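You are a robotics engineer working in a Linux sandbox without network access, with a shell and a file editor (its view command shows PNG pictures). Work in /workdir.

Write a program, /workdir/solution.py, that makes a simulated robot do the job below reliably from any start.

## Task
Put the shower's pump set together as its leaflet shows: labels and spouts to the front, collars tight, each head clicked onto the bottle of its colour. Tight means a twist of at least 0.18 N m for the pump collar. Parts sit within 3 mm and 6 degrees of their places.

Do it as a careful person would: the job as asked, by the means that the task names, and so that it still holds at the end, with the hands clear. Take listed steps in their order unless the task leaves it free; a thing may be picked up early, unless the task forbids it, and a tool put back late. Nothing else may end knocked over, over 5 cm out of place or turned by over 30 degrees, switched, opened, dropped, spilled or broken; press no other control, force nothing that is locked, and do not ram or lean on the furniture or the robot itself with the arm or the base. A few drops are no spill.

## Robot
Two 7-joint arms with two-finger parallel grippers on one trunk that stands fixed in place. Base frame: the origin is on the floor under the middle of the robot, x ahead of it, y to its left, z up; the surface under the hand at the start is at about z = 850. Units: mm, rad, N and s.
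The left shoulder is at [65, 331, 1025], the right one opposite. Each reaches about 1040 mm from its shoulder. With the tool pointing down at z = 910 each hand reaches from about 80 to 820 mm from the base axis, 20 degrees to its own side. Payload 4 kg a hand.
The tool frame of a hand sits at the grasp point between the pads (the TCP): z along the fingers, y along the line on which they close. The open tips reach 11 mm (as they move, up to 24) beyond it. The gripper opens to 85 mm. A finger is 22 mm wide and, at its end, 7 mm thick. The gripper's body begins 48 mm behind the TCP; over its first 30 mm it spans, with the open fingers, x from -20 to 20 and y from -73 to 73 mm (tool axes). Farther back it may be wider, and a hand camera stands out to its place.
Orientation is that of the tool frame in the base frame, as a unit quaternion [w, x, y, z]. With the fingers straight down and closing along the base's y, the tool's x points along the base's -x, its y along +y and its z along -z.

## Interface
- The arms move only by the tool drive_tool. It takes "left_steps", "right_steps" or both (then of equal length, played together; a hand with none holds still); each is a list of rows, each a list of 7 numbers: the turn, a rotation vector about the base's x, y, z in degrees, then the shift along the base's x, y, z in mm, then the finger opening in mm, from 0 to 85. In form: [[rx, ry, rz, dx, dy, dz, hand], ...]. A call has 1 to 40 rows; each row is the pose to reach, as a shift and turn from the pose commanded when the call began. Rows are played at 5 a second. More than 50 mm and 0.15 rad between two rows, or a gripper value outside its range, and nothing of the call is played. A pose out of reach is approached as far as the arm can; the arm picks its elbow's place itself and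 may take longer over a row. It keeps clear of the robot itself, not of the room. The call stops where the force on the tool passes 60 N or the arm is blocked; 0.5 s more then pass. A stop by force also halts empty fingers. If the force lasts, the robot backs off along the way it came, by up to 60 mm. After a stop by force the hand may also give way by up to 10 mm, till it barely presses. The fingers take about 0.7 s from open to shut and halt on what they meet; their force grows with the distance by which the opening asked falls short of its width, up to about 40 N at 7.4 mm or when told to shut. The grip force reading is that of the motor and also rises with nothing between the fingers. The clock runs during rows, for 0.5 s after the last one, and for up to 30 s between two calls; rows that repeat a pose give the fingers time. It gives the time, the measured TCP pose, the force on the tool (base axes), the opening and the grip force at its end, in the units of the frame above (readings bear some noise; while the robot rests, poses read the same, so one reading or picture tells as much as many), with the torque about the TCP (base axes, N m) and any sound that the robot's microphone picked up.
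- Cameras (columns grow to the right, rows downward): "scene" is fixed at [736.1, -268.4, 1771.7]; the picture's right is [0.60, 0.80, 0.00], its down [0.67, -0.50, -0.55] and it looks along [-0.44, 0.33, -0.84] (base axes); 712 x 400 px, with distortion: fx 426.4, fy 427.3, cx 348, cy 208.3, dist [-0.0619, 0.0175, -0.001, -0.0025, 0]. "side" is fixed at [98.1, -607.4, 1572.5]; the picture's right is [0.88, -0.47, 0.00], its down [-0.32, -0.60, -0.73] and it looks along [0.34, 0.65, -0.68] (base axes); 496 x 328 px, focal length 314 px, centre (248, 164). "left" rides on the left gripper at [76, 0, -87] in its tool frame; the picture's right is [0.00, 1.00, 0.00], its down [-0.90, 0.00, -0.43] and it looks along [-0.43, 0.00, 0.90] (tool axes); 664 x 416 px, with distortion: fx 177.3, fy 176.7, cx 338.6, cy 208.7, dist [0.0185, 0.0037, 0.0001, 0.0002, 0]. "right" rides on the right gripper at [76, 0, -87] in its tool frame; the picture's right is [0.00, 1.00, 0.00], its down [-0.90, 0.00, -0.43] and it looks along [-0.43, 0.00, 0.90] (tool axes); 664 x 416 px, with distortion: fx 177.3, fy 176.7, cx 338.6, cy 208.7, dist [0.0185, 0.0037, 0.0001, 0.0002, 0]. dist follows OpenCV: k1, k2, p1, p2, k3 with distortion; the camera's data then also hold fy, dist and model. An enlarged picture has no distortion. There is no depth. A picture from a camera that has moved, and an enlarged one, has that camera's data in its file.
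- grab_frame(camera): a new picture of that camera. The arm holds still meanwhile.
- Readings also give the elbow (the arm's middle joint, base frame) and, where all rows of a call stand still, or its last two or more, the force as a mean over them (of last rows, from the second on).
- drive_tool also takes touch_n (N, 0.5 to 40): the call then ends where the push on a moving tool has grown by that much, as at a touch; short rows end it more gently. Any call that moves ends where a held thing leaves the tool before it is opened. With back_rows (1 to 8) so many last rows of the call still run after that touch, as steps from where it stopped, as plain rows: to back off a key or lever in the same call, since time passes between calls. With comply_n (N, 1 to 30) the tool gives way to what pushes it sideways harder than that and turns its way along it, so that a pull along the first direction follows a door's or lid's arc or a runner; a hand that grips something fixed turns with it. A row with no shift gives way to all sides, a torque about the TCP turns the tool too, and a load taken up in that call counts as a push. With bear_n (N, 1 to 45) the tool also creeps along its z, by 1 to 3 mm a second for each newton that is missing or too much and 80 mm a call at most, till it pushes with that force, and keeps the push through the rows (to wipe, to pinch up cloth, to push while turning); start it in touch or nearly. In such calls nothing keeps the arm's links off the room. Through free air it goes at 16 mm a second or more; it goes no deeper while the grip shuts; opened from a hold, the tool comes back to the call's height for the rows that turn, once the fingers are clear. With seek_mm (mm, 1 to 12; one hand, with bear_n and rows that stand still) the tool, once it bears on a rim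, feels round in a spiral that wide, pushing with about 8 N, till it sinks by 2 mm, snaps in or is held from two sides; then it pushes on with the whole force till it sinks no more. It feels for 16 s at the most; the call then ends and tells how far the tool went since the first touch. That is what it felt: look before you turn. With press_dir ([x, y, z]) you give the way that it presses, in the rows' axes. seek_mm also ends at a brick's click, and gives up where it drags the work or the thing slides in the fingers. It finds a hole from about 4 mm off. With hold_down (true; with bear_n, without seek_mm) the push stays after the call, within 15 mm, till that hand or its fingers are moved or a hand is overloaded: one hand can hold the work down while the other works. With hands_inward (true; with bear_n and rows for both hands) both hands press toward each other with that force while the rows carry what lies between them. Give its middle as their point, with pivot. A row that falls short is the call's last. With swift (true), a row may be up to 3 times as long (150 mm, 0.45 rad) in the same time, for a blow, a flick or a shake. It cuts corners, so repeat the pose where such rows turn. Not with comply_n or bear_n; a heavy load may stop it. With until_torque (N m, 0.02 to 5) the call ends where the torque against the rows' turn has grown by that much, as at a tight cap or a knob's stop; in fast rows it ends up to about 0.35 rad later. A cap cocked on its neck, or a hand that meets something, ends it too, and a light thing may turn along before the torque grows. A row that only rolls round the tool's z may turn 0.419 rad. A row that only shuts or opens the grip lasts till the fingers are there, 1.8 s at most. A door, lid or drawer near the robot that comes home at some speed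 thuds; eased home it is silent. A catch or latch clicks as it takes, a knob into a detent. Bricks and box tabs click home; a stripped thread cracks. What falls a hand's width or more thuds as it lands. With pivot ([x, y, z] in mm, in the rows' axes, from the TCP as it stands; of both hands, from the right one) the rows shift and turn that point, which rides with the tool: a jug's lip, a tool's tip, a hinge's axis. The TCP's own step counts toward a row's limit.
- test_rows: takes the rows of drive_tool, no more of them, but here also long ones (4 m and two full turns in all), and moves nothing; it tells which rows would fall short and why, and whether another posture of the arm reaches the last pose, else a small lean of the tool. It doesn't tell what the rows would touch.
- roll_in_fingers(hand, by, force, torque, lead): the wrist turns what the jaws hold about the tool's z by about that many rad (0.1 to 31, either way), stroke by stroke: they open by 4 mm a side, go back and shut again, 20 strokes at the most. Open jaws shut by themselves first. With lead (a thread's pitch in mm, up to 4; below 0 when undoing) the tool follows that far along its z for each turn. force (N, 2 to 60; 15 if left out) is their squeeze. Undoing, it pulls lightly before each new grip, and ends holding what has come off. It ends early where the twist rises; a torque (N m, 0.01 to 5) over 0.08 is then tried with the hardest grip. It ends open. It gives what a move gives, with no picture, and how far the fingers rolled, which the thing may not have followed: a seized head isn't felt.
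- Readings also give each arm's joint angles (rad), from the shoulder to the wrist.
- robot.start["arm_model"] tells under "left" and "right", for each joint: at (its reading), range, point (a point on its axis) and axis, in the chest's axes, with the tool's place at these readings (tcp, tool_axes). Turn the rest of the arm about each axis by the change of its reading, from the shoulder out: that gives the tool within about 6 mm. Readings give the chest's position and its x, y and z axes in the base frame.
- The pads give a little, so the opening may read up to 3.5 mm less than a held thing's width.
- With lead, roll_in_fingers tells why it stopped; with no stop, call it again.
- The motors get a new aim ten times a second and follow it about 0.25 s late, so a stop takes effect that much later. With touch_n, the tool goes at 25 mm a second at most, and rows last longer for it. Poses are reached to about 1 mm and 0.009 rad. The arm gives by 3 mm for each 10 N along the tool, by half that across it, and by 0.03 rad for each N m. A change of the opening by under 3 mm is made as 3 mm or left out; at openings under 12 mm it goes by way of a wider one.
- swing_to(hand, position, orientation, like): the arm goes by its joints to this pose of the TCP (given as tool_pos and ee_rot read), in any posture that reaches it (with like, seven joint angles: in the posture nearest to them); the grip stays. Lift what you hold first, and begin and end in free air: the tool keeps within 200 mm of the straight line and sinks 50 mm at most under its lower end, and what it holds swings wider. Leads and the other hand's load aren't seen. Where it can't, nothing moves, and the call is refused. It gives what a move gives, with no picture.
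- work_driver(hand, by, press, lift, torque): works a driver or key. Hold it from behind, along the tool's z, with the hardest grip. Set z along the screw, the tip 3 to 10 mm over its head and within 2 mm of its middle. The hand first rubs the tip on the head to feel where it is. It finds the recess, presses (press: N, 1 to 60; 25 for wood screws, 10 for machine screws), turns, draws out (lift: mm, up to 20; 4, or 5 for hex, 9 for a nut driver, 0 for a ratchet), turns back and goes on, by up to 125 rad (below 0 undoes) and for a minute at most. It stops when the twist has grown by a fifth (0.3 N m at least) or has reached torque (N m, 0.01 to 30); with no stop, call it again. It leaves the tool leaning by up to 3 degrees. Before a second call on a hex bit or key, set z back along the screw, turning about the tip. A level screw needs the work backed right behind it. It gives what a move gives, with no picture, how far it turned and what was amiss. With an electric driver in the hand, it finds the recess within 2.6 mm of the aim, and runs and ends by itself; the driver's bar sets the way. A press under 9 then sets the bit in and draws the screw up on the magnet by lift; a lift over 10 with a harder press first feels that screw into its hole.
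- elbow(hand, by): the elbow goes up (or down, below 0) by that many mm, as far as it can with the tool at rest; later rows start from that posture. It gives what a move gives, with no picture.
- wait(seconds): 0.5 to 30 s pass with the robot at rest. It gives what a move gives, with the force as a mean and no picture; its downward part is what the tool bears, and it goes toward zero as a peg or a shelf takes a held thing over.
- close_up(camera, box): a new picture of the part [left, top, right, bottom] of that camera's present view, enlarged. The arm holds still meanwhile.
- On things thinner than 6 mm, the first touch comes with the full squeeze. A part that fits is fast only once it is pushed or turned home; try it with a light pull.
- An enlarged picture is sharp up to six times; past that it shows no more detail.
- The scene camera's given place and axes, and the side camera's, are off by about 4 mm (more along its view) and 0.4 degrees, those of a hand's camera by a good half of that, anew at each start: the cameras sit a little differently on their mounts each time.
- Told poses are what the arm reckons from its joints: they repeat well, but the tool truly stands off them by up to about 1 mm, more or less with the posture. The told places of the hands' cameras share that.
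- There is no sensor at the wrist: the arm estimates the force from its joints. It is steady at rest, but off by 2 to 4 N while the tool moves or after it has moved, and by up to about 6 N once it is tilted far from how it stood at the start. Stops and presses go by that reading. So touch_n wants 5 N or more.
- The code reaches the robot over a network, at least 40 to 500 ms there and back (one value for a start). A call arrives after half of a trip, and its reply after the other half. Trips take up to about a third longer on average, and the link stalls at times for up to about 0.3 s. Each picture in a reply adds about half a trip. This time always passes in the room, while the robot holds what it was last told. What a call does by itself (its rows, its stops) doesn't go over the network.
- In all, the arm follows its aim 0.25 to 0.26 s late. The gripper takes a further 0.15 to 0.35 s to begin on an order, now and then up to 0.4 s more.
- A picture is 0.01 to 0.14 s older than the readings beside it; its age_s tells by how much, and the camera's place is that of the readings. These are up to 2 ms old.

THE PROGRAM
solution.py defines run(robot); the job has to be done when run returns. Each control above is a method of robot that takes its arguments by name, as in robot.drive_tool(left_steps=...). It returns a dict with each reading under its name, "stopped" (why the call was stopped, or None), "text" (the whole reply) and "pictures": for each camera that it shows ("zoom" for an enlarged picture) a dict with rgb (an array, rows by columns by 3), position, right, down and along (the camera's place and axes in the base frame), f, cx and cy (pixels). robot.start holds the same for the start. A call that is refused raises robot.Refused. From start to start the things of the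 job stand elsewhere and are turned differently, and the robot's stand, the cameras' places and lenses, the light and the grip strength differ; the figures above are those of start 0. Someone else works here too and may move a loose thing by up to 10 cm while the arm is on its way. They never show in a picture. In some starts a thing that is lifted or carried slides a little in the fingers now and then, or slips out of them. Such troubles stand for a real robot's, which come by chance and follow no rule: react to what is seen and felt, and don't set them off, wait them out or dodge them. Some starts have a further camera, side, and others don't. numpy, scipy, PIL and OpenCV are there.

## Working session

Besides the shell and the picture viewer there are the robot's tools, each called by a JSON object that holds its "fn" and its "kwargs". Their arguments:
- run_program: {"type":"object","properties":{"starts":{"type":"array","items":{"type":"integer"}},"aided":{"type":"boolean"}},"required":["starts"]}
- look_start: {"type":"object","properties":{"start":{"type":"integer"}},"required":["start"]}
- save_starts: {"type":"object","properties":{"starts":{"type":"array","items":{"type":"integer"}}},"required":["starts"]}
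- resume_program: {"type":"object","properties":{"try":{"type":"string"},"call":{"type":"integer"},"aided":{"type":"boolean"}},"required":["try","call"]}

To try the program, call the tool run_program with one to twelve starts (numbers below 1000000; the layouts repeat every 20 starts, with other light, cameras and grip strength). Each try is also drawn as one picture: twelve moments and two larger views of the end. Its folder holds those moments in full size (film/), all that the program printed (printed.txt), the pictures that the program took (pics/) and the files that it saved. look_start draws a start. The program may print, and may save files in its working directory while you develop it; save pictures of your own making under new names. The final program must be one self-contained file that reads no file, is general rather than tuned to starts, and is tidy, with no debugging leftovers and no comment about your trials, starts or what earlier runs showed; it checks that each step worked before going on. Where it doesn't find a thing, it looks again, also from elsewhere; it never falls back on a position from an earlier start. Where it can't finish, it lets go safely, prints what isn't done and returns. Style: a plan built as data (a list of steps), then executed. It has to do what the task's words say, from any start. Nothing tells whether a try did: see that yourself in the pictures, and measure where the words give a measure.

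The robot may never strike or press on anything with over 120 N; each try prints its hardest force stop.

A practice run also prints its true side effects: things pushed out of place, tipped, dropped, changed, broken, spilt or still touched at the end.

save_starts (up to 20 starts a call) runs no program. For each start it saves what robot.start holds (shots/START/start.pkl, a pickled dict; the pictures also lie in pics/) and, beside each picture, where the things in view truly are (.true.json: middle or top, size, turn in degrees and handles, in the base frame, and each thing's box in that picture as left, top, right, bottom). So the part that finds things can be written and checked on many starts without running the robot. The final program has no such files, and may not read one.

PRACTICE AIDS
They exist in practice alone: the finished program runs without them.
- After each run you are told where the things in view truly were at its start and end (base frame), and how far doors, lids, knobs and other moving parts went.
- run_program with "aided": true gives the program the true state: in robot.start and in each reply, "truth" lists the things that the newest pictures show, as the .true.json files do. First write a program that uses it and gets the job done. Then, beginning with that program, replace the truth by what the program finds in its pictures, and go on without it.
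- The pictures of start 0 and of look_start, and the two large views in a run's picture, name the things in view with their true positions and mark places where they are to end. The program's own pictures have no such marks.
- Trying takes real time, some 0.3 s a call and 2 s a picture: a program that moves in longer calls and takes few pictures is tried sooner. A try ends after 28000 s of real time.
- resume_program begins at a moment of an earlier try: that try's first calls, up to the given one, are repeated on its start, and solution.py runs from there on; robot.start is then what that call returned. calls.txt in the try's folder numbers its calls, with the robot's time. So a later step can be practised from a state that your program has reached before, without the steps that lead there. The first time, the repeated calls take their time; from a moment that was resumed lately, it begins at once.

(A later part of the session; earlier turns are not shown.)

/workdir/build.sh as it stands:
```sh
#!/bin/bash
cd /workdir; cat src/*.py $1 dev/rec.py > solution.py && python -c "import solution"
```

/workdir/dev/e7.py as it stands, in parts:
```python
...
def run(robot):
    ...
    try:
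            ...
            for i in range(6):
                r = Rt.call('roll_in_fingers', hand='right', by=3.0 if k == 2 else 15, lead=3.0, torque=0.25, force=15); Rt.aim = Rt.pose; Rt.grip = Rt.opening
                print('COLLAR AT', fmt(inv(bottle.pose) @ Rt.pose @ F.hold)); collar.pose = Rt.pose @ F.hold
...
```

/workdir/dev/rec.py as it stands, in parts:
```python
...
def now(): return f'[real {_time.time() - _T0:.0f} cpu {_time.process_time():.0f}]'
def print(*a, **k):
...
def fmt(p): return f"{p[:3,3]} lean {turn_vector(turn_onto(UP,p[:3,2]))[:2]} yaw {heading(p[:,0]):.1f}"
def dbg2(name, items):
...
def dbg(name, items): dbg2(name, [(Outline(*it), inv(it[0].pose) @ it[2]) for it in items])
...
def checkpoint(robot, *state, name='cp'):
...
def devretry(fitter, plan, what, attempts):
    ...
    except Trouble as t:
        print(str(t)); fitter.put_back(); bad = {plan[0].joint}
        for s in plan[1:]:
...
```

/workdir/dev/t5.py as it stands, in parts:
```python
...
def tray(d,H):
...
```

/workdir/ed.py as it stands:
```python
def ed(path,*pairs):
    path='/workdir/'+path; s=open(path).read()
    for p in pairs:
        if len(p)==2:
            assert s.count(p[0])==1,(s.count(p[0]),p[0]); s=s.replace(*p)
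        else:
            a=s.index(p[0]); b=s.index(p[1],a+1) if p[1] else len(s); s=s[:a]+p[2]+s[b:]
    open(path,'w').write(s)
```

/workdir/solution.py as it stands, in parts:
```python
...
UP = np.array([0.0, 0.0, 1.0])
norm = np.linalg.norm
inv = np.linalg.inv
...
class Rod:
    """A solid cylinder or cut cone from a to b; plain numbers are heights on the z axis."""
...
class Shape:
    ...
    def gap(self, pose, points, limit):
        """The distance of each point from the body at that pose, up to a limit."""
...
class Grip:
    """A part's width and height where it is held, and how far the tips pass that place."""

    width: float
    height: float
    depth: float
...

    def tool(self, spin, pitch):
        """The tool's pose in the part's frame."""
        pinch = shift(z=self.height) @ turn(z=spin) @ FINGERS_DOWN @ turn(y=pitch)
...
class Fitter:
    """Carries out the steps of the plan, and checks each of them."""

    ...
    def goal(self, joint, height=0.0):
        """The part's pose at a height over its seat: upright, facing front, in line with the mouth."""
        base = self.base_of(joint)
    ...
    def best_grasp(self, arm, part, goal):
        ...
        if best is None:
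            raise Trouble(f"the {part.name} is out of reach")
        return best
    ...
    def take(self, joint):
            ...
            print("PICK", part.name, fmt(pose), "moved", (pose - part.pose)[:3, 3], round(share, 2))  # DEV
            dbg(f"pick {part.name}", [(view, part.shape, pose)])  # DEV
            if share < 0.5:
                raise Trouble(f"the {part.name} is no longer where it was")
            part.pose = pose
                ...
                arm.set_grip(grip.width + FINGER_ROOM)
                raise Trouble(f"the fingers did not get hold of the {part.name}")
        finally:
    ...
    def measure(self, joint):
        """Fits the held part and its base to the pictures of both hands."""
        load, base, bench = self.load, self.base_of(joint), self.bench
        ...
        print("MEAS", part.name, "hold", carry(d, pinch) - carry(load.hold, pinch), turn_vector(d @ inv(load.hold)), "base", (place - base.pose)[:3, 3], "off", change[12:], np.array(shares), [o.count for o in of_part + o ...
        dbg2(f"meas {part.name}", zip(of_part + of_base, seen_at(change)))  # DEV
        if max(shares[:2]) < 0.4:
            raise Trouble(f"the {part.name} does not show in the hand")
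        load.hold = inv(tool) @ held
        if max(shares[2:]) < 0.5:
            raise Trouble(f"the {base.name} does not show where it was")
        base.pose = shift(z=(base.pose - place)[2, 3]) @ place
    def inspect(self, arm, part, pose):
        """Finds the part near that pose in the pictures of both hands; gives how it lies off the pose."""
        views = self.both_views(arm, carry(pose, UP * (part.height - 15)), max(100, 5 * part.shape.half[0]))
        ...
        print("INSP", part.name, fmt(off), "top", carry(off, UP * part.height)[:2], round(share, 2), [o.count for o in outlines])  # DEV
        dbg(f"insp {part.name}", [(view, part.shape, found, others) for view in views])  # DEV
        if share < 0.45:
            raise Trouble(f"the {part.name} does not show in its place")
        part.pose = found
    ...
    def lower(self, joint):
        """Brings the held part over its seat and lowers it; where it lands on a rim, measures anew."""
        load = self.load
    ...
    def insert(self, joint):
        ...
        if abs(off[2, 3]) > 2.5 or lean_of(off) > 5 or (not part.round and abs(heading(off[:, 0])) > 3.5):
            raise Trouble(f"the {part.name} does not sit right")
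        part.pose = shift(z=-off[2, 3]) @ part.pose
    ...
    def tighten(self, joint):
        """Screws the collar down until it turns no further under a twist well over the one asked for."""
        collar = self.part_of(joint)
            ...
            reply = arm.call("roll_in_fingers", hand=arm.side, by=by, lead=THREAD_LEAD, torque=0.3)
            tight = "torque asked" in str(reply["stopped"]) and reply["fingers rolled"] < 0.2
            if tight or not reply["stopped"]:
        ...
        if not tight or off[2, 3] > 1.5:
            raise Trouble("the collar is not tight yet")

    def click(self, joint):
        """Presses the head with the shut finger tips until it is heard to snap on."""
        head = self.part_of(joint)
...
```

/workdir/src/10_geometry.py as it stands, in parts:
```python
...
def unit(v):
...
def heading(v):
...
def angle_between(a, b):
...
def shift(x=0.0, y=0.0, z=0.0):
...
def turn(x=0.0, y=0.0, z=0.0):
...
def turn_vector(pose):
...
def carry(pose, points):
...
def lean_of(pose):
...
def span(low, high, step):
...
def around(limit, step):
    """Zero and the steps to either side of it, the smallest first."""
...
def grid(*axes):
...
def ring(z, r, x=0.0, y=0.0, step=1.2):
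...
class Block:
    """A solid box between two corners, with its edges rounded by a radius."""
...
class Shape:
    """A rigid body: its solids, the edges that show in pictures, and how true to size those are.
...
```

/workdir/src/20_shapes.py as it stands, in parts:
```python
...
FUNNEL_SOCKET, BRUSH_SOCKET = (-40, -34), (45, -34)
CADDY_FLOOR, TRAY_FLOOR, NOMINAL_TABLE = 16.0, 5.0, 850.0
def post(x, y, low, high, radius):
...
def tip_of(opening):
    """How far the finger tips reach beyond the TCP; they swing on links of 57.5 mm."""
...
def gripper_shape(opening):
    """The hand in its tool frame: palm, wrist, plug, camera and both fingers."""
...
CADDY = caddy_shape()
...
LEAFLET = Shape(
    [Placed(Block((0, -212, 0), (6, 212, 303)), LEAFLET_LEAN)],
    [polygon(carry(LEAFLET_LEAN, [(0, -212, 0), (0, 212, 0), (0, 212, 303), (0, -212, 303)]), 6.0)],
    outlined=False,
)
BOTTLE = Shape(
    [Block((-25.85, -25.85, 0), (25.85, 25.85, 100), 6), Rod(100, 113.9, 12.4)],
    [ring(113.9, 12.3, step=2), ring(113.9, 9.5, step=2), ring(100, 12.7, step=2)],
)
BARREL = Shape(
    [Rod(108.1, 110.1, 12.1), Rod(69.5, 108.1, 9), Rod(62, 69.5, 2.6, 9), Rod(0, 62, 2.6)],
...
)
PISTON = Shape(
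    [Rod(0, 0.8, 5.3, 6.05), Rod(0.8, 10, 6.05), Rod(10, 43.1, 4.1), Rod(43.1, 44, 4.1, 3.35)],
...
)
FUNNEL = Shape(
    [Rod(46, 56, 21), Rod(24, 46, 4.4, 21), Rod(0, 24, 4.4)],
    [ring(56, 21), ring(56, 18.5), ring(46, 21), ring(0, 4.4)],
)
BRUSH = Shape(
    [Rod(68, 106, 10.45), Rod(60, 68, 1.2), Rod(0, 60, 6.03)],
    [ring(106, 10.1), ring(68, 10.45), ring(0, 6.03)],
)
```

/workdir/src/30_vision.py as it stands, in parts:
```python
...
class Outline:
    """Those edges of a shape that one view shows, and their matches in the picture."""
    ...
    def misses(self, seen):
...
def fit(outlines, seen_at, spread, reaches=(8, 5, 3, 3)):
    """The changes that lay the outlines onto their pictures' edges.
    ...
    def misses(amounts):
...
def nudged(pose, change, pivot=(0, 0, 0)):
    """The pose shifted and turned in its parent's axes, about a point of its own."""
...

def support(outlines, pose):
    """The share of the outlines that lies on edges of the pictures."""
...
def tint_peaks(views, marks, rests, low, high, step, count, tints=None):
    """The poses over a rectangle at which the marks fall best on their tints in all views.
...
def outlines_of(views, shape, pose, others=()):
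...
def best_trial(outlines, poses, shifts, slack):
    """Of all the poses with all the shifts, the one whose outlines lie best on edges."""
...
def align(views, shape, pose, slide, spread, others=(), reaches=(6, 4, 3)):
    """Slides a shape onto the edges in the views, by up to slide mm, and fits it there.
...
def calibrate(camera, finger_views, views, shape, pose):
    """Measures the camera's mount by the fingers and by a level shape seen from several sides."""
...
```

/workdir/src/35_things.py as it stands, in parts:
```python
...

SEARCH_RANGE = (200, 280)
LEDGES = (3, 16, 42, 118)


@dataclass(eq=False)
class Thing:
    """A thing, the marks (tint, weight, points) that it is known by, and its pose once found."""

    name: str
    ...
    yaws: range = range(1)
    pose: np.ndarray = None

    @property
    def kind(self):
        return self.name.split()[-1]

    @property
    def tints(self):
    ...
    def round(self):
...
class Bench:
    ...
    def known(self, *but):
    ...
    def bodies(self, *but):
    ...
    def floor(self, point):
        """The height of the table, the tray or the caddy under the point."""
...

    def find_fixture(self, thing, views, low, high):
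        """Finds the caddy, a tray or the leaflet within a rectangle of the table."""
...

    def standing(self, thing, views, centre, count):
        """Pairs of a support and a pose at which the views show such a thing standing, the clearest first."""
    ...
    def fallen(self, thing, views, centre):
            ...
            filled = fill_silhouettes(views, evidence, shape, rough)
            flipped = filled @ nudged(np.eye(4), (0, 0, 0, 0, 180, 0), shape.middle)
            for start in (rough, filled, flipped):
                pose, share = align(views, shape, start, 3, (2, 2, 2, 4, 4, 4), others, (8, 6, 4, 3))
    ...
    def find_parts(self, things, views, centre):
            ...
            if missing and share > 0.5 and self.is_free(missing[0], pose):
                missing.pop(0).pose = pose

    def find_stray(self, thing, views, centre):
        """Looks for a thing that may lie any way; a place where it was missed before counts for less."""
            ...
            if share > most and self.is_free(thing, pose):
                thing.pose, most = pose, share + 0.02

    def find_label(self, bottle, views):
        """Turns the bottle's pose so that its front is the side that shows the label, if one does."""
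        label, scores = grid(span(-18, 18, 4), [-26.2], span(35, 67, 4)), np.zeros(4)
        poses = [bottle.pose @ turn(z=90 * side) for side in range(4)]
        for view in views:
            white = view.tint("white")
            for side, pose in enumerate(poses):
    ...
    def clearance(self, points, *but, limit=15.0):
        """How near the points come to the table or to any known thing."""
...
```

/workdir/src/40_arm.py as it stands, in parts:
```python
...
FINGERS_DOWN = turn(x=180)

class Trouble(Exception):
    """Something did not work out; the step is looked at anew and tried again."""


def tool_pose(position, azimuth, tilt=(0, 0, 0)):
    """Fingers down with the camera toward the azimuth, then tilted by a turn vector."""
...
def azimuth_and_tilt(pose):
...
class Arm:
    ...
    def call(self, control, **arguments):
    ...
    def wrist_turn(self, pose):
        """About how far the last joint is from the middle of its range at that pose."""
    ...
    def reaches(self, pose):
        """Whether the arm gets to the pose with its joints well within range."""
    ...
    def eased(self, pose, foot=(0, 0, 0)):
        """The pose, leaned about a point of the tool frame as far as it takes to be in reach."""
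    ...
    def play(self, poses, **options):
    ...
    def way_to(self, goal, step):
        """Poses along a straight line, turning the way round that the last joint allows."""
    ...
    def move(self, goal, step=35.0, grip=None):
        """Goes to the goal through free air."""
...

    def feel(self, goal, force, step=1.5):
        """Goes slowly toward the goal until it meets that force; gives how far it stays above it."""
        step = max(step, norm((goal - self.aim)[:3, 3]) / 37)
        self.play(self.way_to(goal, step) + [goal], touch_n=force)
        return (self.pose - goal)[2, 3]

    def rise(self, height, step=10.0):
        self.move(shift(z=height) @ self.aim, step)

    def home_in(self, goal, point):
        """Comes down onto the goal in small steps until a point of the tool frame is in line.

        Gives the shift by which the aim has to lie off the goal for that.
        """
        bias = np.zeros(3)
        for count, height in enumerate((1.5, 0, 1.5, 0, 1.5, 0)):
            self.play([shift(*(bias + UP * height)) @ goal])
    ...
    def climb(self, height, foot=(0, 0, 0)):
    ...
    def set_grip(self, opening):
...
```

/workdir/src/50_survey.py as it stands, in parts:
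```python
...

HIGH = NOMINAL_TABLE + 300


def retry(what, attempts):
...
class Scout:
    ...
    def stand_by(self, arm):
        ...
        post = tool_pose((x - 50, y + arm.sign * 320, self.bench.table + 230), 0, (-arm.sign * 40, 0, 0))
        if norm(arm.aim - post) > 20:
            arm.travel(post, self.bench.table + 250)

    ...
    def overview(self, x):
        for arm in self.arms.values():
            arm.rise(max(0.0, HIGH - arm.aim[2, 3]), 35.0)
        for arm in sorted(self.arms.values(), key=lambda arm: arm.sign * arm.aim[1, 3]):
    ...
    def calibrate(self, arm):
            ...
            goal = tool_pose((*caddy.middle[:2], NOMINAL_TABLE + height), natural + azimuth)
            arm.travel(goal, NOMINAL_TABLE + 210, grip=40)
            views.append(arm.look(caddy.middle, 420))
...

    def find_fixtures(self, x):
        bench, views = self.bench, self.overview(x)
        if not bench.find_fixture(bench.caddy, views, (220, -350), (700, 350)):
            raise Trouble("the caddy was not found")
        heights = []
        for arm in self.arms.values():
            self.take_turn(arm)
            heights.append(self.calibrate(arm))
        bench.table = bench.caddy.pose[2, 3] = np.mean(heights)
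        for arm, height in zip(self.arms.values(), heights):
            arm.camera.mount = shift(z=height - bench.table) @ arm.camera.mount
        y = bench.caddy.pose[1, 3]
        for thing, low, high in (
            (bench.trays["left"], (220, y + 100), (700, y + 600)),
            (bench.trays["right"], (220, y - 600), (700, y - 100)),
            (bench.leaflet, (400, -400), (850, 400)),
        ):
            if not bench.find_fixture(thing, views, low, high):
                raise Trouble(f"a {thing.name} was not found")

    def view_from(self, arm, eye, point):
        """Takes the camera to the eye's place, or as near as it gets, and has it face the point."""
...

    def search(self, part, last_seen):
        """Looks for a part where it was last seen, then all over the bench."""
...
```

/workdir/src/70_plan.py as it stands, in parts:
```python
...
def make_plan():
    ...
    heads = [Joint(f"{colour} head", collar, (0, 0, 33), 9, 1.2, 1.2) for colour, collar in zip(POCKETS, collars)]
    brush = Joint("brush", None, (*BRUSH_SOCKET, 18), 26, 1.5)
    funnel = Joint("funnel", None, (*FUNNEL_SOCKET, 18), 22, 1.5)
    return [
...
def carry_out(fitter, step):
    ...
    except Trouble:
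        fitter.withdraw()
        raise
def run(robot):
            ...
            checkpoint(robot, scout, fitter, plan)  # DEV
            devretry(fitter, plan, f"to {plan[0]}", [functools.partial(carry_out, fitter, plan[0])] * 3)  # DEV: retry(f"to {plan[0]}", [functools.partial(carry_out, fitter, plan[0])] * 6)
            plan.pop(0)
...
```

View /workdir/v/a.png

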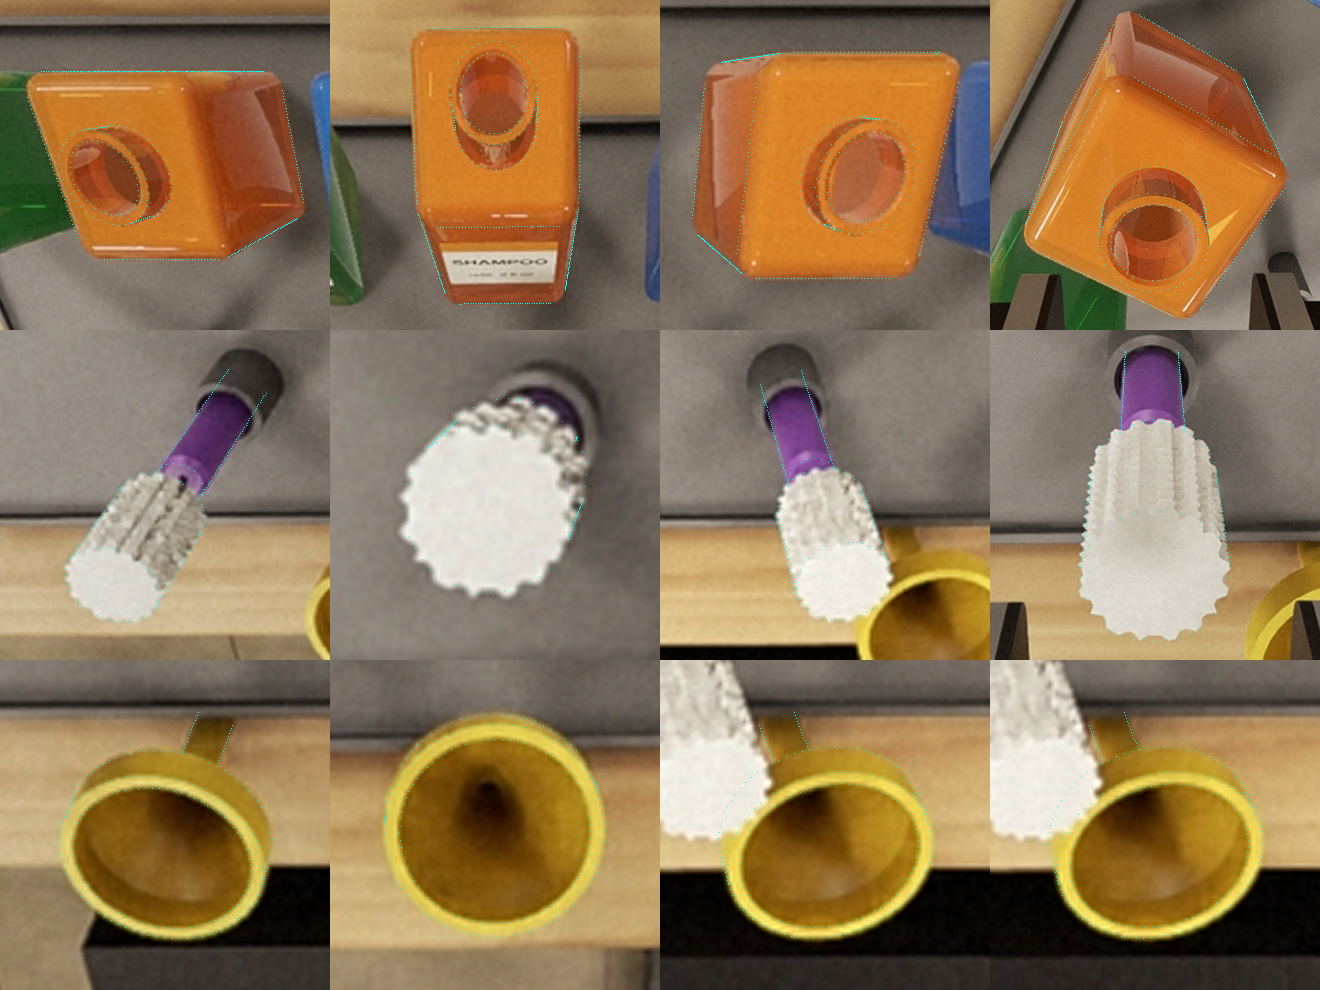

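```bash
cd /workdir; python - <<'E'
from ed import ed
ed('src/20_shapes.py',
("BOTTLE = Shape(","BARREL = ",'''BOTTLE = Shape(
    [Block((-25.85, -25.85, 0), (25.85, 25.85, 97.6), 5.7), Rod(97.6, 113.5, 12.4)],
    [ring(113.5, 12.3, step=2), ring(113.5, 9.6, step=2), ring(97.8, 12.7, step=2)],
)
'''),
("FUNNEL = Shape(",None,'''FUNNEL = Shape(
    [Rod(46, 55.7, 21.1), Rod(25.5, 46, 4.2, 21.1), Rod(0, 25.5, 4.2)],
    [ring(55.7, 21.1), ring(55.7, 18.4), ring(46, 21.1), ring(0, 4.2)],
)
BRUSH = Shape(
    [Rod(71, 104, 10.35), Rod(58, 71, 1.2), Rod(0, 58, 5.9)],
    [ring(104, 10.25), ring(71, 10.35), ring(58, 5.9), ring(0, 5.9)],
)
'''))
ed('src/35_things.py',
("    def find_fixture(self","    def standing(",'''    def top(self):
        """The height of the tallest part, or of one that may stand somewhere unseen."""
        tops = [carry(part.pose, part.shape.skin)[:, 2].max() for part in self.known() if part in self.parts]
        return max([self.table + 120, *tops])

    def find_fixture(self, thing, views, low, high):
        """Finds the caddy, a tray or the leaflet within a rectangle of the table."""
        rests = [shift(z=self.table) @ turn(z=yaw) for yaw in thing.yaws]
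        fits = []
        for _, pose in tint_peaks(views, thing.marks, rests, low, high, 4.0, 8):
            fits.append(align(views, thing.shape, pose, 15, (3, 3, 0, 0, 0, 2), reaches=(8, 5, 3)))
            if fits[-1][1] > 0.6:
                break
        pose, share = max(fits, key=lambda found: found[1])
        print("fixture", thing.name, fmt(pose), round(share, 2), len(fits))  # DEV
        if share < 0.3:
            raise Trouble(f"the {thing.name} was not found")
        thing.pose = pose

'''),
("SEARCH_RANGE = (200, 280)\nLEDGES = (3, 16, 42, 118)\n",'''SEARCH_RANGE = (200, 280)
LEDGES = (3, 16, 42, 116)


class Trouble(Exception):
    """Something did not work out; the step is looked at anew and tried again."""
'''),
('''    """A thing, the marks (tint, weight, points) that it is known by, and its pose once found."""
''','''    """A thing, the marks (tint, weight, points) that it is known by, and its pose while that is known."""
'''),
("    pose: np.ndarray = None\n",'''    pose: np.ndarray = None
    home: np.ndarray = None
    last_seen: np.ndarray = None

    def lose(self, pose):
        self.pose, self.last_seen = None, carry(pose, self.shape.middle)
'''),
("                missing.pop(0).pose = pose\n","                missing[0].pose = missing[0].home = pose\n                missing.pop(0)\n"),
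("                thing.pose, most = pose, share + 0.02\n",'''                thing.pose, most = pose, share + 0.02
        if thing.pose is None:
            return
        if thing.kind == "spring" and lean_of(thing.pose) > 135:
            thing.pose = upended(thing.shape, thing.pose)
        if thing.round:
            thing.pose = thing.pose @ turn(z=heading(thing.pose[2]))
'''),
('''            flipped = filled @ nudged(np.eye(4), (0, 0, 0, 0, 180, 0), shape.middle)
            for start in (rough, filled, flipped):''','''            for start in (rough, filled, upended(shape, filled)):'''))
ed('src/30_vision.py',("def support(outlines",'''def upended(shape, pose):
    return pose @ nudged(np.eye(4), (0, 0, 0, 0, 180, 0), shape.middle)


def support(outlines'''))
ed('src/40_arm.py',('''class Trouble(Exception):
    """Something did not work out; the step is looked at anew and tried again."""


''',''),
("    def feel(self","    def home_in",'''    def feel(self, goal, force, step=1.5):
        """Goes slowly toward the goal until it meets that force; gives how far it stays short."""
        way = (goal - self.aim)[:3, 3]
        self.play(self.way_to(goal, max(step, norm(way) / 37)) + [goal], touch_n=force)
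        return (goal - self.pose)[:3, 3] @ unit(way)

    def approach(self, goal):
        """Goes on to a goal near things; a first touch may be a false one, a second is not."""
        if all(self.feel(goal, 8, step) > 2 for step in (5, 2)):
            raise Trouble(f"the {self.side} hand met something on its way")

    def step(self, way, step=10.0):
        self.move(shift(*way) @ self.aim, step)

'''),
("        bias = np.zeros(3)\n",'''        if norm((goal - self.aim)[:2, 3]) > 2 or norm(turn_vector(goal @ inv(self.aim))) > 2:
            self.move(shift(z=3) @ goal, 5)
        bias = np.zeros(3)
'''))
ed('src/50_survey.py',
("            arm.rise(max(0.0, HIGH - arm.aim[2, 3]), 35.0)","            arm.climb(HIGH)"),
("        if norm(arm.aim - post) > 20:\n            arm.travel(post, self.bench.table + 250)","        if norm(arm.aim - post) > 20:\n            arm.travel(arm.eased(post), self.bench.table + 230)"),
("            arm.travel(goal, NOMINAL_TABLE + 210, grip=40)","            arm.travel(arm.eased(goal), NOMINAL_TABLE + 210, grip=40)"),
("    def find_fixtures(self","    def view_from",'''    def find_fixtures(self, x):
        bench, views = self.bench, self.overview(x)
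        bench.find_fixture(bench.caddy, views, (220, -350), (700, 350))
        heights, views_ahead = [], []
        for arm in self.arms.values():
            self.take_turn(arm)
            heights.append(self.calibrate(arm))
            ahead = bench.caddy.middle + (250, 0, 0)
            self.view_from(arm, bench.caddy.middle + (90, arm.sign * 100, 400), ahead)
            views_ahead.append(arm.look(ahead, 1500))
        bench.table = bench.caddy.pose[2, 3] = np.mean(heights)
        for arm, height in zip(self.arms.values(), heights):
            arm.camera.mount = shift(z=height - bench.table) @ arm.camera.mount
        x, y = bench.caddy.pose[:2, 3]
        bench.find_fixture(bench.trays["left"], views, (220, y + 100), (700, y + 600))
        bench.find_fixture(bench.trays["right"], views, (220, y - 600), (700, y - 100))
        back = max(tray.pose[0, 3] for tray in bench.trays.values()) + 135
        bench.find_fixture(bench.leaflet, views_ahead, (back, y - 400), (back + 250, y + 400))
        dbg("leaflet", [(view, LEAFLET, bench.leaflet.pose) for view in views_ahead])  # DEV

'''),
("    def search(self",None,'''    def search(self, part):
        """Looks for a part where it was last seen, then all over the bench."""
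        bench = self.bench
        tall = part in bench.kits["left"]
        own, far = (bench.trays[side].middle for side in ("left", "right")[:: 1 if tall else -1])
        places = [own + (-70, 0, 0), bench.caddy.middle, own + (0, np.sign(own[1] - far[1]) * 150, 0), far]
        for centre in places if part.last_seen is None else [part.last_seen, *places]:
            arm = self.nearest_arm(centre)
            views = self.scan(arm, centre, tall)
            checkpoint(arm.robot, self, part, centre, name="se")  # DEV
            bench.find_stray(part, views, centre)
            self.find_front(arm, part, views)
            if part.pose is not None:
                print("FOUND", part.name, fmt(part.pose))  # DEV
                return
        raise Trouble(f"the {part.name} was not found")

    def find_front(self, arm, part, views):
        """Finds a standing bottle's label, looking at its sides if need be; without one it is not found."""
        if part.kind != "bottle" or part.pose is None or lean_of(part.pose) > MOST_LEAN:
            return
        if self.bench.find_label(part, views):
            return
        centre = part.pose[:3, 3]
        sides = [(part.pose @ turn(z=angle))[:3, 0] for angle in range(0, 360, 90)]
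        for outward in sorted(sides, key=lambda side: side[0]):
            self.view_from(arm, centre + 150 * outward + 330 * UP, centre)
            if self.bench.find_label(part, [arm.look(part.middle, 200)]):
                return
        part.lose(part.pose)

    def follow_caddy(self, riders):
        """Finds the caddy anew if it has been moved, and with it the parts that sit in it."""
        bench, caddy = self.bench, self.bench.caddy
        before, centre = caddy.pose, caddy.middle
        views = self.scan(self.nearest_arm(centre), centre, True)
        caddy.pose, share = align(views, CADDY, before, 6, (2, 2, 0, 0, 0, 2), bench.bodies(caddy))
        print("caddy again", fmt(caddy.pose), share)  # DEV
        if share < 0.55:
            bench.find_fixture(caddy, views, centre[:2] - 130, centre[:2] + 130)
        for part in riders:
            part.pose = caddy.pose @ inv(before) @ part.pose
'''),
("HIGH = NOMINAL_TABLE + 300\n","HIGH = NOMINAL_TABLE + 300\nMOST_LEAN = 40.0\n"))
ed('src/70_plan.py',("(*BRUSH_SOCKET, 18), 26, 1.5","(*BRUSH_SOCKET, 16), 28, 1.5"),("(*FUNNEL_SOCKET, 18), 22, 1.5","(*FUNNEL_SOCKET, 16), 24, 1.5"),
("        fitter.withdraw()","        fitter.hands.withdraw()"),("        fitter.put_back()","        fitter.hands.put_back()"))
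ed('dev/rec.py',("fitter.put_back()","fitter.hands.put_back()"))
E
rm src/60_fitter.py; cat > src/55_hands.py <<'E'


# ---------------------------------------------------------------------------
# Taking parts, passing them from hand to hand, and letting them go.
# ---------------------------------------------------------------------------

FINGER_ROOM = 10.0
HEADROOM = 25.0
LIFT = 45.0


@dataclass(frozen=True)
class Grip:
    """A part's width and height where it is held, and how far the tips pass that place.

    The hand may spin about the part's axis, and pitch from its top (0) round to its foot (180).
    """

    width: float
    height: float
    depth: float
    squeeze: float
    spins: tuple = tuple(range(0, 360, 15))
    pitches: tuple = (0, 15, -15, 30, -30)

    @property
    def open(self):
        return self.width + FINGER_ROOM

    def tool(self, spin, pitch, short=0.0):
        """The tool's pose in the part's frame."""
        pinch = shift(z=self.height) @ turn(z=spin) @ FINGERS_DOWN @ turn(y=pitch)
        return pinch @ shift(z=self.depth - short - tip_of(self.width))


TOP_GRIPS = {
    "bottle": Grip(24.4, 108, 7, 4),
    "barrel": Grip(24.2, 109.1, 9, 4),
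    "spring": Grip(11.8, 17, 7, 3),
    "piston": Grip(8.2, 36, 9, 4),
    "collar": Grip(31.8, 9, 6, 5),
    "head": Grip(22, 10, 7, 6, (-120, -105, -90, -75, -60, 60, 75, 90, 105, 120)),
    "funnel": Grip(42, 51, 7, 3),
    "brush": Grip(20.2, 95, 10, 4),
}
ANY_PITCH = tuple(range(45, 316, 15))
LOW_GRIPS = {
    "bottle": [Grip(51.7, height, 8, 5, (0, 90, 180, 270), ANY_PITCH) for height in (45, 65, 25)],
    "barrel": [Grip(18, height, 6, 4, pitches=ANY_PITCH) for height in (80, 70)],
    "spring": [Grip(11.8, -3.5, 4.5, 3, pitches=(90, 270))],
    "piston": [Grip(12.1, height, 4.5, 4, pitches=ANY_PITCH) for height in (5, 11, -1)],
    "collar": [Grip(31.8, 6, 5, 5, pitches=ANY_PITCH)],
    "head": [Grip(22, 3, 3, 5, pitches=(165, 180, 195)), Grip(22, -5, 8, 5, pitches=(90, 270))],
    "funnel": [Grip(8.4, 12, 5, 4, pitches=ANY_PITCH)],
    "brush": [Grip(11.8, height, 5, 4, pitches=ANY_PITCH) for height in (45, 28)],
}


@dataclass
class Load:
    """A part in a hand, with its pose in the tool frame."""

    arm: Arm
    part: Thing
    grip: Grip
    hold: np.ndarray

    @property
    def pose(self):
        return self.arm.pose @ self.hold

    @property
    def by_top(self):
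        return self.grip == TOP_GRIPS[self.part.kind]

    def is_held(self):
        return abs(self.arm.opening - self.grip.width) < 2.0

    def bring(self, pose, height):
        """Carries the part to that pose, on a way that keeps its foot at the height."""
        foot = self.hold[:3, 3]
        self.arm.travel(self.arm.eased(pose @ inv(self.hold), foot), height, foot=foot)


class Hands:
    """Chooses grasps, and keeps track of the one part that is held."""

    def __init__(self, scout):
        self.scout, self.bench = scout, scout.bench
        self.load = None

    def cost(self, arm, part, grip, tool):
        """How ill a pose suits the hand: out of reach, short of room, leaning or facing back."""
        if not (arm.reaches(tool) and arm.reaches(shift(z=LIFT) @ tool)):
            return np.inf
        opened, shut = (carry(tool, gripper_shape(opening).skin) for opening in (grip.open, grip.width))
        points = np.vstack([opened, shut[shut[:, 2] < tool[2, 3]], *(opened[k::5] + UP * 15 * k for k in range(1, 5))])
        room = self.bench.clearance(points, part, limit=6)
        azimuth, tilt = azimuth_and_tilt(tool)
        return 6 - room + 20 * np.clip(0.8 - room, 0, 1.5) + norm(tilt) / 20 + abs(azimuth) / 100

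    def placing(self, arm, part, grasp, goal):
        """The cost of the best turn of a part about its axis at the goal, and that turn."""
        ahead = -azimuth_and_tilt(goal @ grasp)[0]
        spins = ahead + np.arange(0, 360, 20) if part.round else [0]
        return min((self.cost(arm, part, TOP_GRIPS[part.kind], goal @ turn(z=spin) @ grasp), spin) for spin in spins)

    def top_grasp(self, arm, part, goal, taking):
        """The cost and the grasp from the top that suits best, both for taking and at the goal."""
        grip, least, best = TOP_GRIPS[part.kind], np.inf, None
        for short, pitch in itertools.product(np.arange(0, grip.depth, 2), grip.pitches):
            placing = None
            for spin in grip.spins if 2.5 * short + 3 < least else ():
                grasp = grip.tool(spin, pitch, short)
                cost = 2.5 * short + taking(grasp)
                if cost < least and (placing is None or not part.round):
                    placing, _ = self.placing(arm, part, grasp, goal)
                if cost < least and cost + placing < least:
                    least, best = cost + placing, grasp
        return least, best

    def grasps(self, arm, part, goal):
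        """Ways to take the part as it lies, each as a cost, a grip and the tool's pose in the part's frame."""
        if lean_of(part.pose) < MOST_LEAN:
            grip = TOP_GRIPS[part.kind]
            cost, grasp = self.top_grasp(arm, part, goal, lambda grasp: self.cost(arm, part, grip, part.pose @ grasp))
            yield cost, grip, grasp
            return
        for rank, grip in enumerate(LOW_GRIPS[part.kind]):
            for spin, pitch, short in itertools.product(grip.spins, grip.pitches, (0, grip.depth - 1.5)):
                grasp = grip.tool(spin, pitch, short)
                if lean_of(part.pose @ grasp) < 180 - MOST_LEAN:
                    continue
                if part.shape.gap(inv(grasp), gripper_shape(grip.width + 2).skin, 2).min() > 0.3:
                    yield rank + 2 * short + self.cost(arm, part, grip, part.pose @ grasp), grip, grasp

    def shut_on(self, arm, part, grip, pose):
        arm.set_grip(grip.width - grip.squeeze)
        load = Load(arm, part, grip, inv(arm.pose) @ pose)
        load.hold[1, 3] -= carry(load.hold, UP * grip.height)[1]
        if not load.is_held():
            arm.set_grip(max(grip.open, min(85.0, arm.opening + FINGER_ROOM)))
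            raise Trouble(f"the fingers did not get hold of the {part.name}")
        return load

    def take(self, part, goal):
        """Looks at the part once more from close by, and lifts it."""
        scout, bench = self.scout, self.bench
        near = scout.nearest_arm(part.middle)
        for arm in (near, scout.other(near)):
            cost, grip, grasp = min(self.grasps(arm, part, goal), key=lambda way: way[0], default=[np.inf] * 3)
            if cost < np.inf:
                break
        try:
            if cost == np.inf:
                raise Trouble(f"the {part.name} is out of reach")
            print("grasp", arm.side, round(cost, 1), grip.height, fmt(grasp @ FINGERS_DOWN))  # DEV
            way = part.pose[:3, 2] if grip == TOP_GRIPS[part.kind] else -(part.pose @ grasp)[:3, 2]
            scout.take_turn(arm)
            arm.travel(shift(*(40 * way)) @ part.pose @ grasp, bench.top() + 2 * HEADROOM, grip.open)
            view = arm.look(part.middle, 2 * part.shape.reach + 50)
            lean = 1.0 if part.kind in ("barrel", "brush") else 0.2
            pose, share = align([view], part.shape, part.pose, 3, (1, 1, 0.1, lean, lean, 2), bench.bodies(part))
            print("PICK", part.name, fmt(pose), "moved", (pose - part.pose)[:3, 3], round(share, 2))  # DEV
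            dbg(f"pick {part.name}", [(view, part.shape, pose)])  # DEV
            if share < 0.45:
                raise Trouble(f"the {part.name} is no longer where it was")
            arm.approach(pose @ grasp)
            self.load = self.shut_on(arm, part, grip, pose)
        except Trouble:
            bench.misses.append(part.middle)
            raise
        finally:
            part.lose(part.pose)
        if part.home is None:
            part.home = shift(*part.last_seen[:2], bench.floor(part.last_seen))
        arm.step(LIFT * way)

    def meeting(self, taker, grasp):
        """The part's pose in the air at which both hands reach it most easily."""
        load, options = self.load, []
        for x, lean, spin in itertools.product((430, 370), range(0, 91, 15), range(0, 360, 15)):
            pose = shift(x, 0, self.bench.table + 330) @ turn(x=-taker.sign * lean) @ turn(z=spin)
            pose = pose @ shift(z=-load.grip.height)
            tools = {load.arm: pose @ inv(load.hold), taker: pose @ grasp}
            if all(arm.reaches(tool) and arm.reaches(tool @ shift(z=-100)) for arm, tool in tools.items()):
                strain = [angle_between(tool[:3, 2], np.array([0, -arm.sign, -1])) for arm, tool in tools.items()]
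                strain += [arm.wrist_turn(tool) / 5 for arm, tool in tools.items()]
                options.append((norm(strain), pose))
        return min(options, key=lambda option: option[0], default=(np.inf, None))

    def pass_over(self, goal):
        """Lets the other hand take a part by its top, which was out of reach as it lay."""
        load = self.load
        part, giver, taker = load.part, load.arm, self.scout.other(load.arm)
        grip, holding = TOP_GRIPS[part.kind], gripper_shape(load.grip.width)
        fingers = np.vstack([gripper_shape(opening).skin for opening in (grip.open, grip.width)])

        def taking(grasp):
            room = holding.gap(inv(load.hold), carry(grasp, fingers), 6).min()
            return np.inf if room < 1.5 else 3 * (6 - room) + self.meeting(taker, grasp)[0] / 20

        cost, grasp = self.top_grasp(taker, part, goal, taking)
        if cost == np.inf:
            raise Trouble(f"the {part.name} cannot be passed to the other hand")
        _, pose = self.meeting(taker, grasp)
        print("pass", round(cost, 1), fmt(grasp @ FINGERS_DOWN), fmt(pose), now())  # DEV
        for arm in (giver, taker):
            arm.climb(pose[2, 3])
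        taker.move(pose @ grasp @ shift(z=-100), grip=grip.open)
        giver.move(pose @ inv(load.hold) @ shift(z=-100))
        giver.move(pose @ inv(load.hold), 20)
        try:
            dbg("pass", [(arm.look(carry(load.pose, part.shape.middle), 160), part.shape, load.pose) for arm in (giver, taker)])  # DEV
            taker.approach(load.pose @ grasp)
            self.load = self.shut_on(taker, part, grip, load.pose)
            giver.set_grip(load.grip.open)
        finally:
            empty = self.scout.other(self.load.arm)
            empty.step(-100 * empty.aim[:3, 2])
        taker.step(-60 * taker.aim[:3, 2], 20)
        self.scout.stand_by(giver)

    def let_go(self):
        load, self.load = self.load, None
        load.part.lose(load.pose)
        load.arm.set_grip(load.grip.open)
        load.arm.step(LIFT * UP, 8)

    def put_back(self):
        """Sets a part that is in the hand down where it first stood; one that is held low is laid there."""
        if not self.load:
            return
        load, pose = self.load, self.load.part.home
        self.scout.take_turn(load.arm)
        if load.by_top:
            turns = [pose @ turn(z=spin) for spin in range(0, 360, 30 if load.part.round else 90)]
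            pose = min(turns, key=lambda pose: self.cost(load.arm, load.part, load.grip, pose @ inv(load.hold)))
        else:
            lying = tool_pose(pose[:3, 3], 0) @ load.hold
            pose = shift(z=pose[2, 3] - carry(lying, load.part.shape.skin)[:, 2].min()) @ lying
        load.bring(shift(z=LIFT) @ pose, self.bench.top() + HEADROOM)
        load.arm.feel(pose @ inv(load.hold), 6)
        self.let_go()

    def withdraw(self):
        """Notes whether the load is gone, and lifts both hands clear."""
        load = self.load
        if load:
            load.arm.set_grip(load.arm.grip)
            if load.is_held():
                load.arm.climb(self.bench.top() + HEADROOM, load.hold[:3, 3])
            else:
                load.part.lose(load.pose)
                self.load = None
        for arm in self.scout.arms.values():
            arm.climb(self.bench.top() + 2 * HEADROOM)
E
cat > src/60_fitter.py <<'E'


# ---------------------------------------------------------------------------
# Fitting the parts, and checking the work.
# ---------------------------------------------------------------------------

THREAD_LEAD = 3.0
TIGHTENING_TORQUE = 0.3


class BaseMissing(Trouble):
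    """What a part goes into does not show where it was."""


class Fitter:
    """Carries out the steps of the plan, and checks each of them."""

    def __init__(self, scout):
        self.scout, self.bench, self.hands = scout, scout.bench, Hands(scout)
        self.chosen, self.seated = {}, []

    def part_of(self, joint):
        if joint not in self.chosen:
            free = [part for part in self.bench.parts if part.name == joint.part and part not in self.chosen.values()]
            self.chosen[joint] = min(free, key=lambda part: part.pose is None)
        return self.chosen[joint]

    def base_of(self, joint):
        return self.chosen[joint.base] if joint.base else self.bench.caddy

    def goal(self, joint, height=0.0):
        """The part's pose at a height over its seat: upright, facing front, in line with the mouth."""
        base = self.base_of(joint)
        x, y, _ = carry(base.pose, (*joint.seat[:2], base.height))
        return shift(x, y, self.bench.table + joint.level + height) @ turn(z=heading(self.bench.caddy.pose[:, 0]))

    def working_arm(self, point):
        return min(self.scout.arms.values(), key=lambda arm: norm(arm.aim[:3, 3] - point))

    def both_views(self, point, width):
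        arm = self.working_arm(point)
        return [arm.look(point, width), self.scout.other(arm).look(point, width)]

    def measure(self, joint):
        """Fits the held part and its base to the pictures of both hands."""
        load, base, bench = self.hands.load, self.base_of(joint), self.bench
        part, pinch = load.part, UP * load.grip.height
        top, low = carry(load.pose, UP * part.height), self.goal(joint)[:3, 3]
        low[2] = base.pose[2, 3] + base.height - 10
        own, watch = self.both_views((top + low) / 2, top[2] - low[2] + 2 * part.shape.half[1] + 40)
        tool, hand = own.tool, [(own.hand, own.tool)]

        def outlines(thing, pose, others):
            return [Outline(own, thing.shape, pose, others), Outline(watch, thing.shape, pose, others + hand)]

        held, place = tool @ load.hold, base.pose
        checkpoint(load.arm.robot, self, joint, name="me")  # DEV
        of_part = outlines(part, held, bench.bodies())
        of_base = outlines(base, place, [*bench.bodies(base), (part.shape, held)])
        swings = [tool @ nudged(load.hold, (0, 0, 0, 0, pitch, 0), pinch) for pitch in around(15, 1)]
        slid = best_trial(of_part, swings, grid(around(7, 0.7), [0], around(7, 0.7)) @ tool[:3, :3].T, 0.6)
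        print("slide?", round(support(of_part, held), 2), round(support(of_part, slid), 2))  # DEV
        if support(of_part, slid) > support(of_part, held) + 0.15:
            held = slid
        place = best_trial(of_base, [place], grid(around(4, 0.5), around(4, 0.5), [0]), 0.6)

        def poses(change):
            return tool @ nudged(inv(tool) @ held, change[:6], pinch), nudged(place, change[6:12], UP * base.height)

        def seen_at(change):
            eyes = inv(own.pose), inv(watch.pose) @ shift(*change[12:])
            return [eye @ pose for pose in poses(change) for eye in eyes]

        in_hand = np.array([2, 0.5, 2, 0.5, 3, 0 if part.round else 2]) * (0.15 if part.kind == "spring" else 1)
        change = fit(of_part + of_base, seen_at, (*in_hand, 1.5, 1.5, 0.5, 0.3, 0.3, 0 if base.round else 1, 1, 1, 1))
        shares = [support([each], each.view.pose @ seen) for each, seen in zip(of_part + of_base, seen_at(change))]
        held, place = poses(change)
        d = inv(tool) @ held  # DEV
        print("MEAS", part.name, "hold", carry(d, pinch) - carry(load.hold, pinch), turn_vector(d @ inv(load.hold)), "base", (place - base.pose)[:3, 3], "off", change[12:], np.array(shares))  # DEV
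        dbg2(f"meas {part.name}", zip(of_part + of_base, seen_at(change)))  # DEV
        if not load.is_held() or max(shares[:2]) < 0.4:
            raise Trouble(f"the {part.name} does not show in the hand")
        load.hold = inv(tool) @ held
        if max(shares[2:]) < 0.5:
            raise BaseMissing(f"the {base.name} does not show where it was")
        base.pose = shift(z=(base.pose - place)[2, 3]) @ place

    def inspect(self, part, pose):
        """Finds the part near that pose in the pictures of both hands; gives how it lies off the pose."""
        views = self.both_views(carry(pose, UP * (part.height - 15)), max(100, 5 * part.shape.half[0]))
        others = [*self.bench.bodies(part), (views[0].hand, views[0].tool)]
        outlines = outlines_of(views, part.shape, pose, others)
        found = best_trial(outlines, [pose], grid(span(-2, 2, 0.5), span(-2, 2, 0.5), span(-10, 10, 0.5)), 0.6)
        found, share = align(views, part.shape, found, 1, (1, 1, 1, 1, 1, 0 if part.round else 6), others)
        off = inv(pose) @ found
        print("INSP", part.name, fmt(off), "top", carry(off, UP * part.height)[:2], round(share, 2))  # DEV
        dbg(f"insp {part.name}", [(view, part.shape, found, others) for view in views])  # DEV
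        if share < 0.45:
            raise Trouble(f"the {part.name} does not show in its place")
        part.pose = found
        return off

    def inspect_bore(self, joint):
        """Looks down the barrel for the last coil of its spring."""
        pose, mouth = self.goal(joint), self.goal(joint, joint.mouth)[:3, 3]
        arm = self.working_arm(mouth)
        eye = (arm.aim @ arm.camera.mount)[:3, 3]
        arm.move(arm.eased(shift(*(0.7 * (mouth - eye)[:2])) @ arm.aim))
        view = arm.look(mouth, 60)
        outline = Outline(view, LAST_COIL, pose, [(BARREL_MOUTH, shift(*mouth))])
        found = best_trial([outline], [pose], grid(around(0.9, 0.3), around(0.9, 0.3), [0]), 0.4)
        print("BORE", outline.count, (found - pose)[:2, 3], round(support([outline], found), 2))  # DEV
        dbg2("bore", [(outline, inv(view.pose) @ found)])  # DEV
        if support([outline], found) < 0.0:
            raise Trouble("the spring does not show in its barrel")
        self.part_of(joint).pose = pose

    def check(self, joint):
        """Makes sure that the part rests in its place, upright and facing front."""
        part = self.part_of(joint)
        if part.kind == "spring":
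            self.inspect_bore(joint)
        else:
            off = self.inspect(part, self.goal(joint, joint.rest))
            if abs(off[2, 3]) > 2.5 or lean_of(off) > 5 or (not part.round and abs(heading(off[:, 0])) > 3.5):
                raise Trouble(f"the {part.name} does not sit right")
            part.pose = shift(z=-off[2, 3]) @ part.pose
        self.seated.append(part)

    def lower(self, joint):
        """Brings the held part over its seat and lowers it; where it lands on a rim, measures anew."""
        load = self.hands.load
        arm, part = load.arm, load.part
        _, spin = self.hands.placing(arm, part, inv(load.hold), self.goal(joint, joint.release))

        def pose(height):
            return self.goal(joint, height) @ turn(z=spin)

        high = self.bench.top() + HEADROOM
        over = high - pose(0)[2, 3]
        load.bring(pose(over), high)
        self.measure(joint)
        if norm((pose(over) - load.pose)[:3, 3]) > 3:
            load.bring(pose(over), high)
        for _ in range(3):
            arm.approach(pose(joint.mouth + 5) @ inv(load.hold))
            self.measure(joint)
            bias = arm.home_in(pose(joint.mouth + 2) @ inv(load.hold), load.hold[:3, 3])
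            for _ in range(2):
                short = arm.feel(bias @ pose(joint.release) @ inv(load.hold), 6)
                print("DOWN", part.name, (load.pose - self.goal(joint, joint.release))[:3, 3])  # DEV
                if short < 1.5:
                    break
            if not load.is_held():
                raise Trouble(f"the {part.name} slipped out of the fingers")
            if short < 0.5 * (joint.mouth - joint.release):
                return
        raise Trouble(f"the {part.name} did not go in")

    def fetch(self, joint):
        """Gets the part into a hand that holds it by its top.

        A bottle that lay is first stood up again, so that its label can be looked for.
        """
        part, hands, goal = self.part_of(joint), self.hands, self.goal(joint, joint.release)
        if not hands.load:
            if part.pose is None:
                self.scout.search(part)
            hands.take(part, goal)
        if not hands.load.by_top:
            hands.pass_over(goal)
            if part.kind == "bottle":
                hands.put_back()
                raise Trouble(f"the {part.name} had to be stood up")

    def insert(self, joint):
        part = self.part_of(joint)
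        lost = not self.hands.load and part.pose is None and part.last_seen is not None
        if lost and norm(part.last_seen[:2] - self.goal(joint)[:2, 3]) < 25:
            with contextlib.suppress(Trouble):
                return self.check(joint)
        self.fetch(joint)
        try:
            self.lower(joint)
        except BaseMissing:
            self.hands.put_back()
            self.scout.follow_caddy(self.seated)
            raise
        self.hands.let_go()
        return self.check(joint)

    def stand_over(self, part, height, opening):
        """Brings a hand upright over the part, with its tips at that height of it."""
        place = carry(part.pose, UP * part.height) + UP * (height - part.height + tip_of(opening))
        arm = self.working_arm(place)
        if not arm.reaches(tool_pose(place + 20 * UP, 0)):
            arm = self.scout.other(arm)
        self.scout.take_turn(arm)
        arm.travel(tool_pose(place, 0), self.bench.top() + 2 * HEADROOM, opening)
        return arm

    def tighten(self, joint):
        """Screws the collar down until it turns no further under a twist well over the one asked for."""
        collar = self.part_of(joint)
        arm, tight = self.stand_over(collar, 0.5, 48), False
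        for by in (18.0, 1.5, 1.5):
            reply = arm.call("roll_in_fingers", hand=arm.side, by=by, lead=THREAD_LEAD, torque=TIGHTENING_TORQUE)
            tight = "torque asked" in str(reply["stopped"]) and reply["fingers rolled"] < 0.2
            if tight or not reply["stopped"]:
                break
        arm.aim, arm.grip = arm.pose, min(85.0, arm.opening)
        arm.climb(arm.aim[2, 3] + LIFT)
        off = self.inspect(collar, self.goal(joint))
        if not tight or off[2, 3] > 1.5:
            raise Trouble("the collar is not tight yet")

    def click(self, joint):
        """Presses the head with the shut finger tips until it is heard to snap on."""
        head = self.part_of(joint)
        arm = self.stand_over(head, head.height + 4, 0)
        arm.heard = ""
        for force in (30, 12, 12):
            if "snap" not in arm.heard:
                arm.feel(shift(z=-force) @ arm.aim, force)
        arm.step(20 * UP, 5)
        arm.climb(self.bench.top() + 2 * HEADROOM)
        arm.set_grip(42)
        off = self.inspect(head, self.goal(joint))
        if "snap" not in arm.heard or abs(off[2, 3]) > 2.5:
            raise Trouble(f"the {head.name} has not clicked on")
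E
python - <<'E'
from ed import ed
ed('src/20_shapes.py',("PISTON = Shape(",'''LAST_COIL = Shape([Rod(20, 21.2, 5.85)], [ring(21.2, 5.85, step=0.5)], outlined=False)
BARREL_MOUTH = Shape([post(x, y, -2, 0, 2.5) for x, y in ring(0, 8.2, step=2)[:, :2]])
PISTON = Shape('''))
E
./build.sh
```

```text
(no output)
```

```bash
cd /workdir; python - <<'E'
from ed import ed
ed('src/60_fitter.py',
('''        arm.heard = ""
        for force in (30, 12, 12):
            if "snap" not in arm.heard:
                arm.feel(shift(z=-force) @ arm.aim, force)
''','''        arm.feel(shift(z=-45) @ arm.aim, 40)
        if not self.has_snapped():
            arm.play([arm.aim] * 20, bear_n=45)
'''),
('if "snap" not in arm.heard or abs','if not self.has_snapped() or abs'),
("    def click(self",'''    def has_snapped(self):
        return any("snap" in arm.heard for arm in self.scout.arms.values())

    def click(self'''),
("        self.fetch(joint)\n",'''        self.fetch(joint)
        for arm in self.scout.arms.values():
            arm.heard = ""
'''))
ed('src/70_plan.py',("plan[0])] * 3)  # DEV","plan[0])] * 4)  # DEV"))
E
./build.sh
```

```text
(no output)
```

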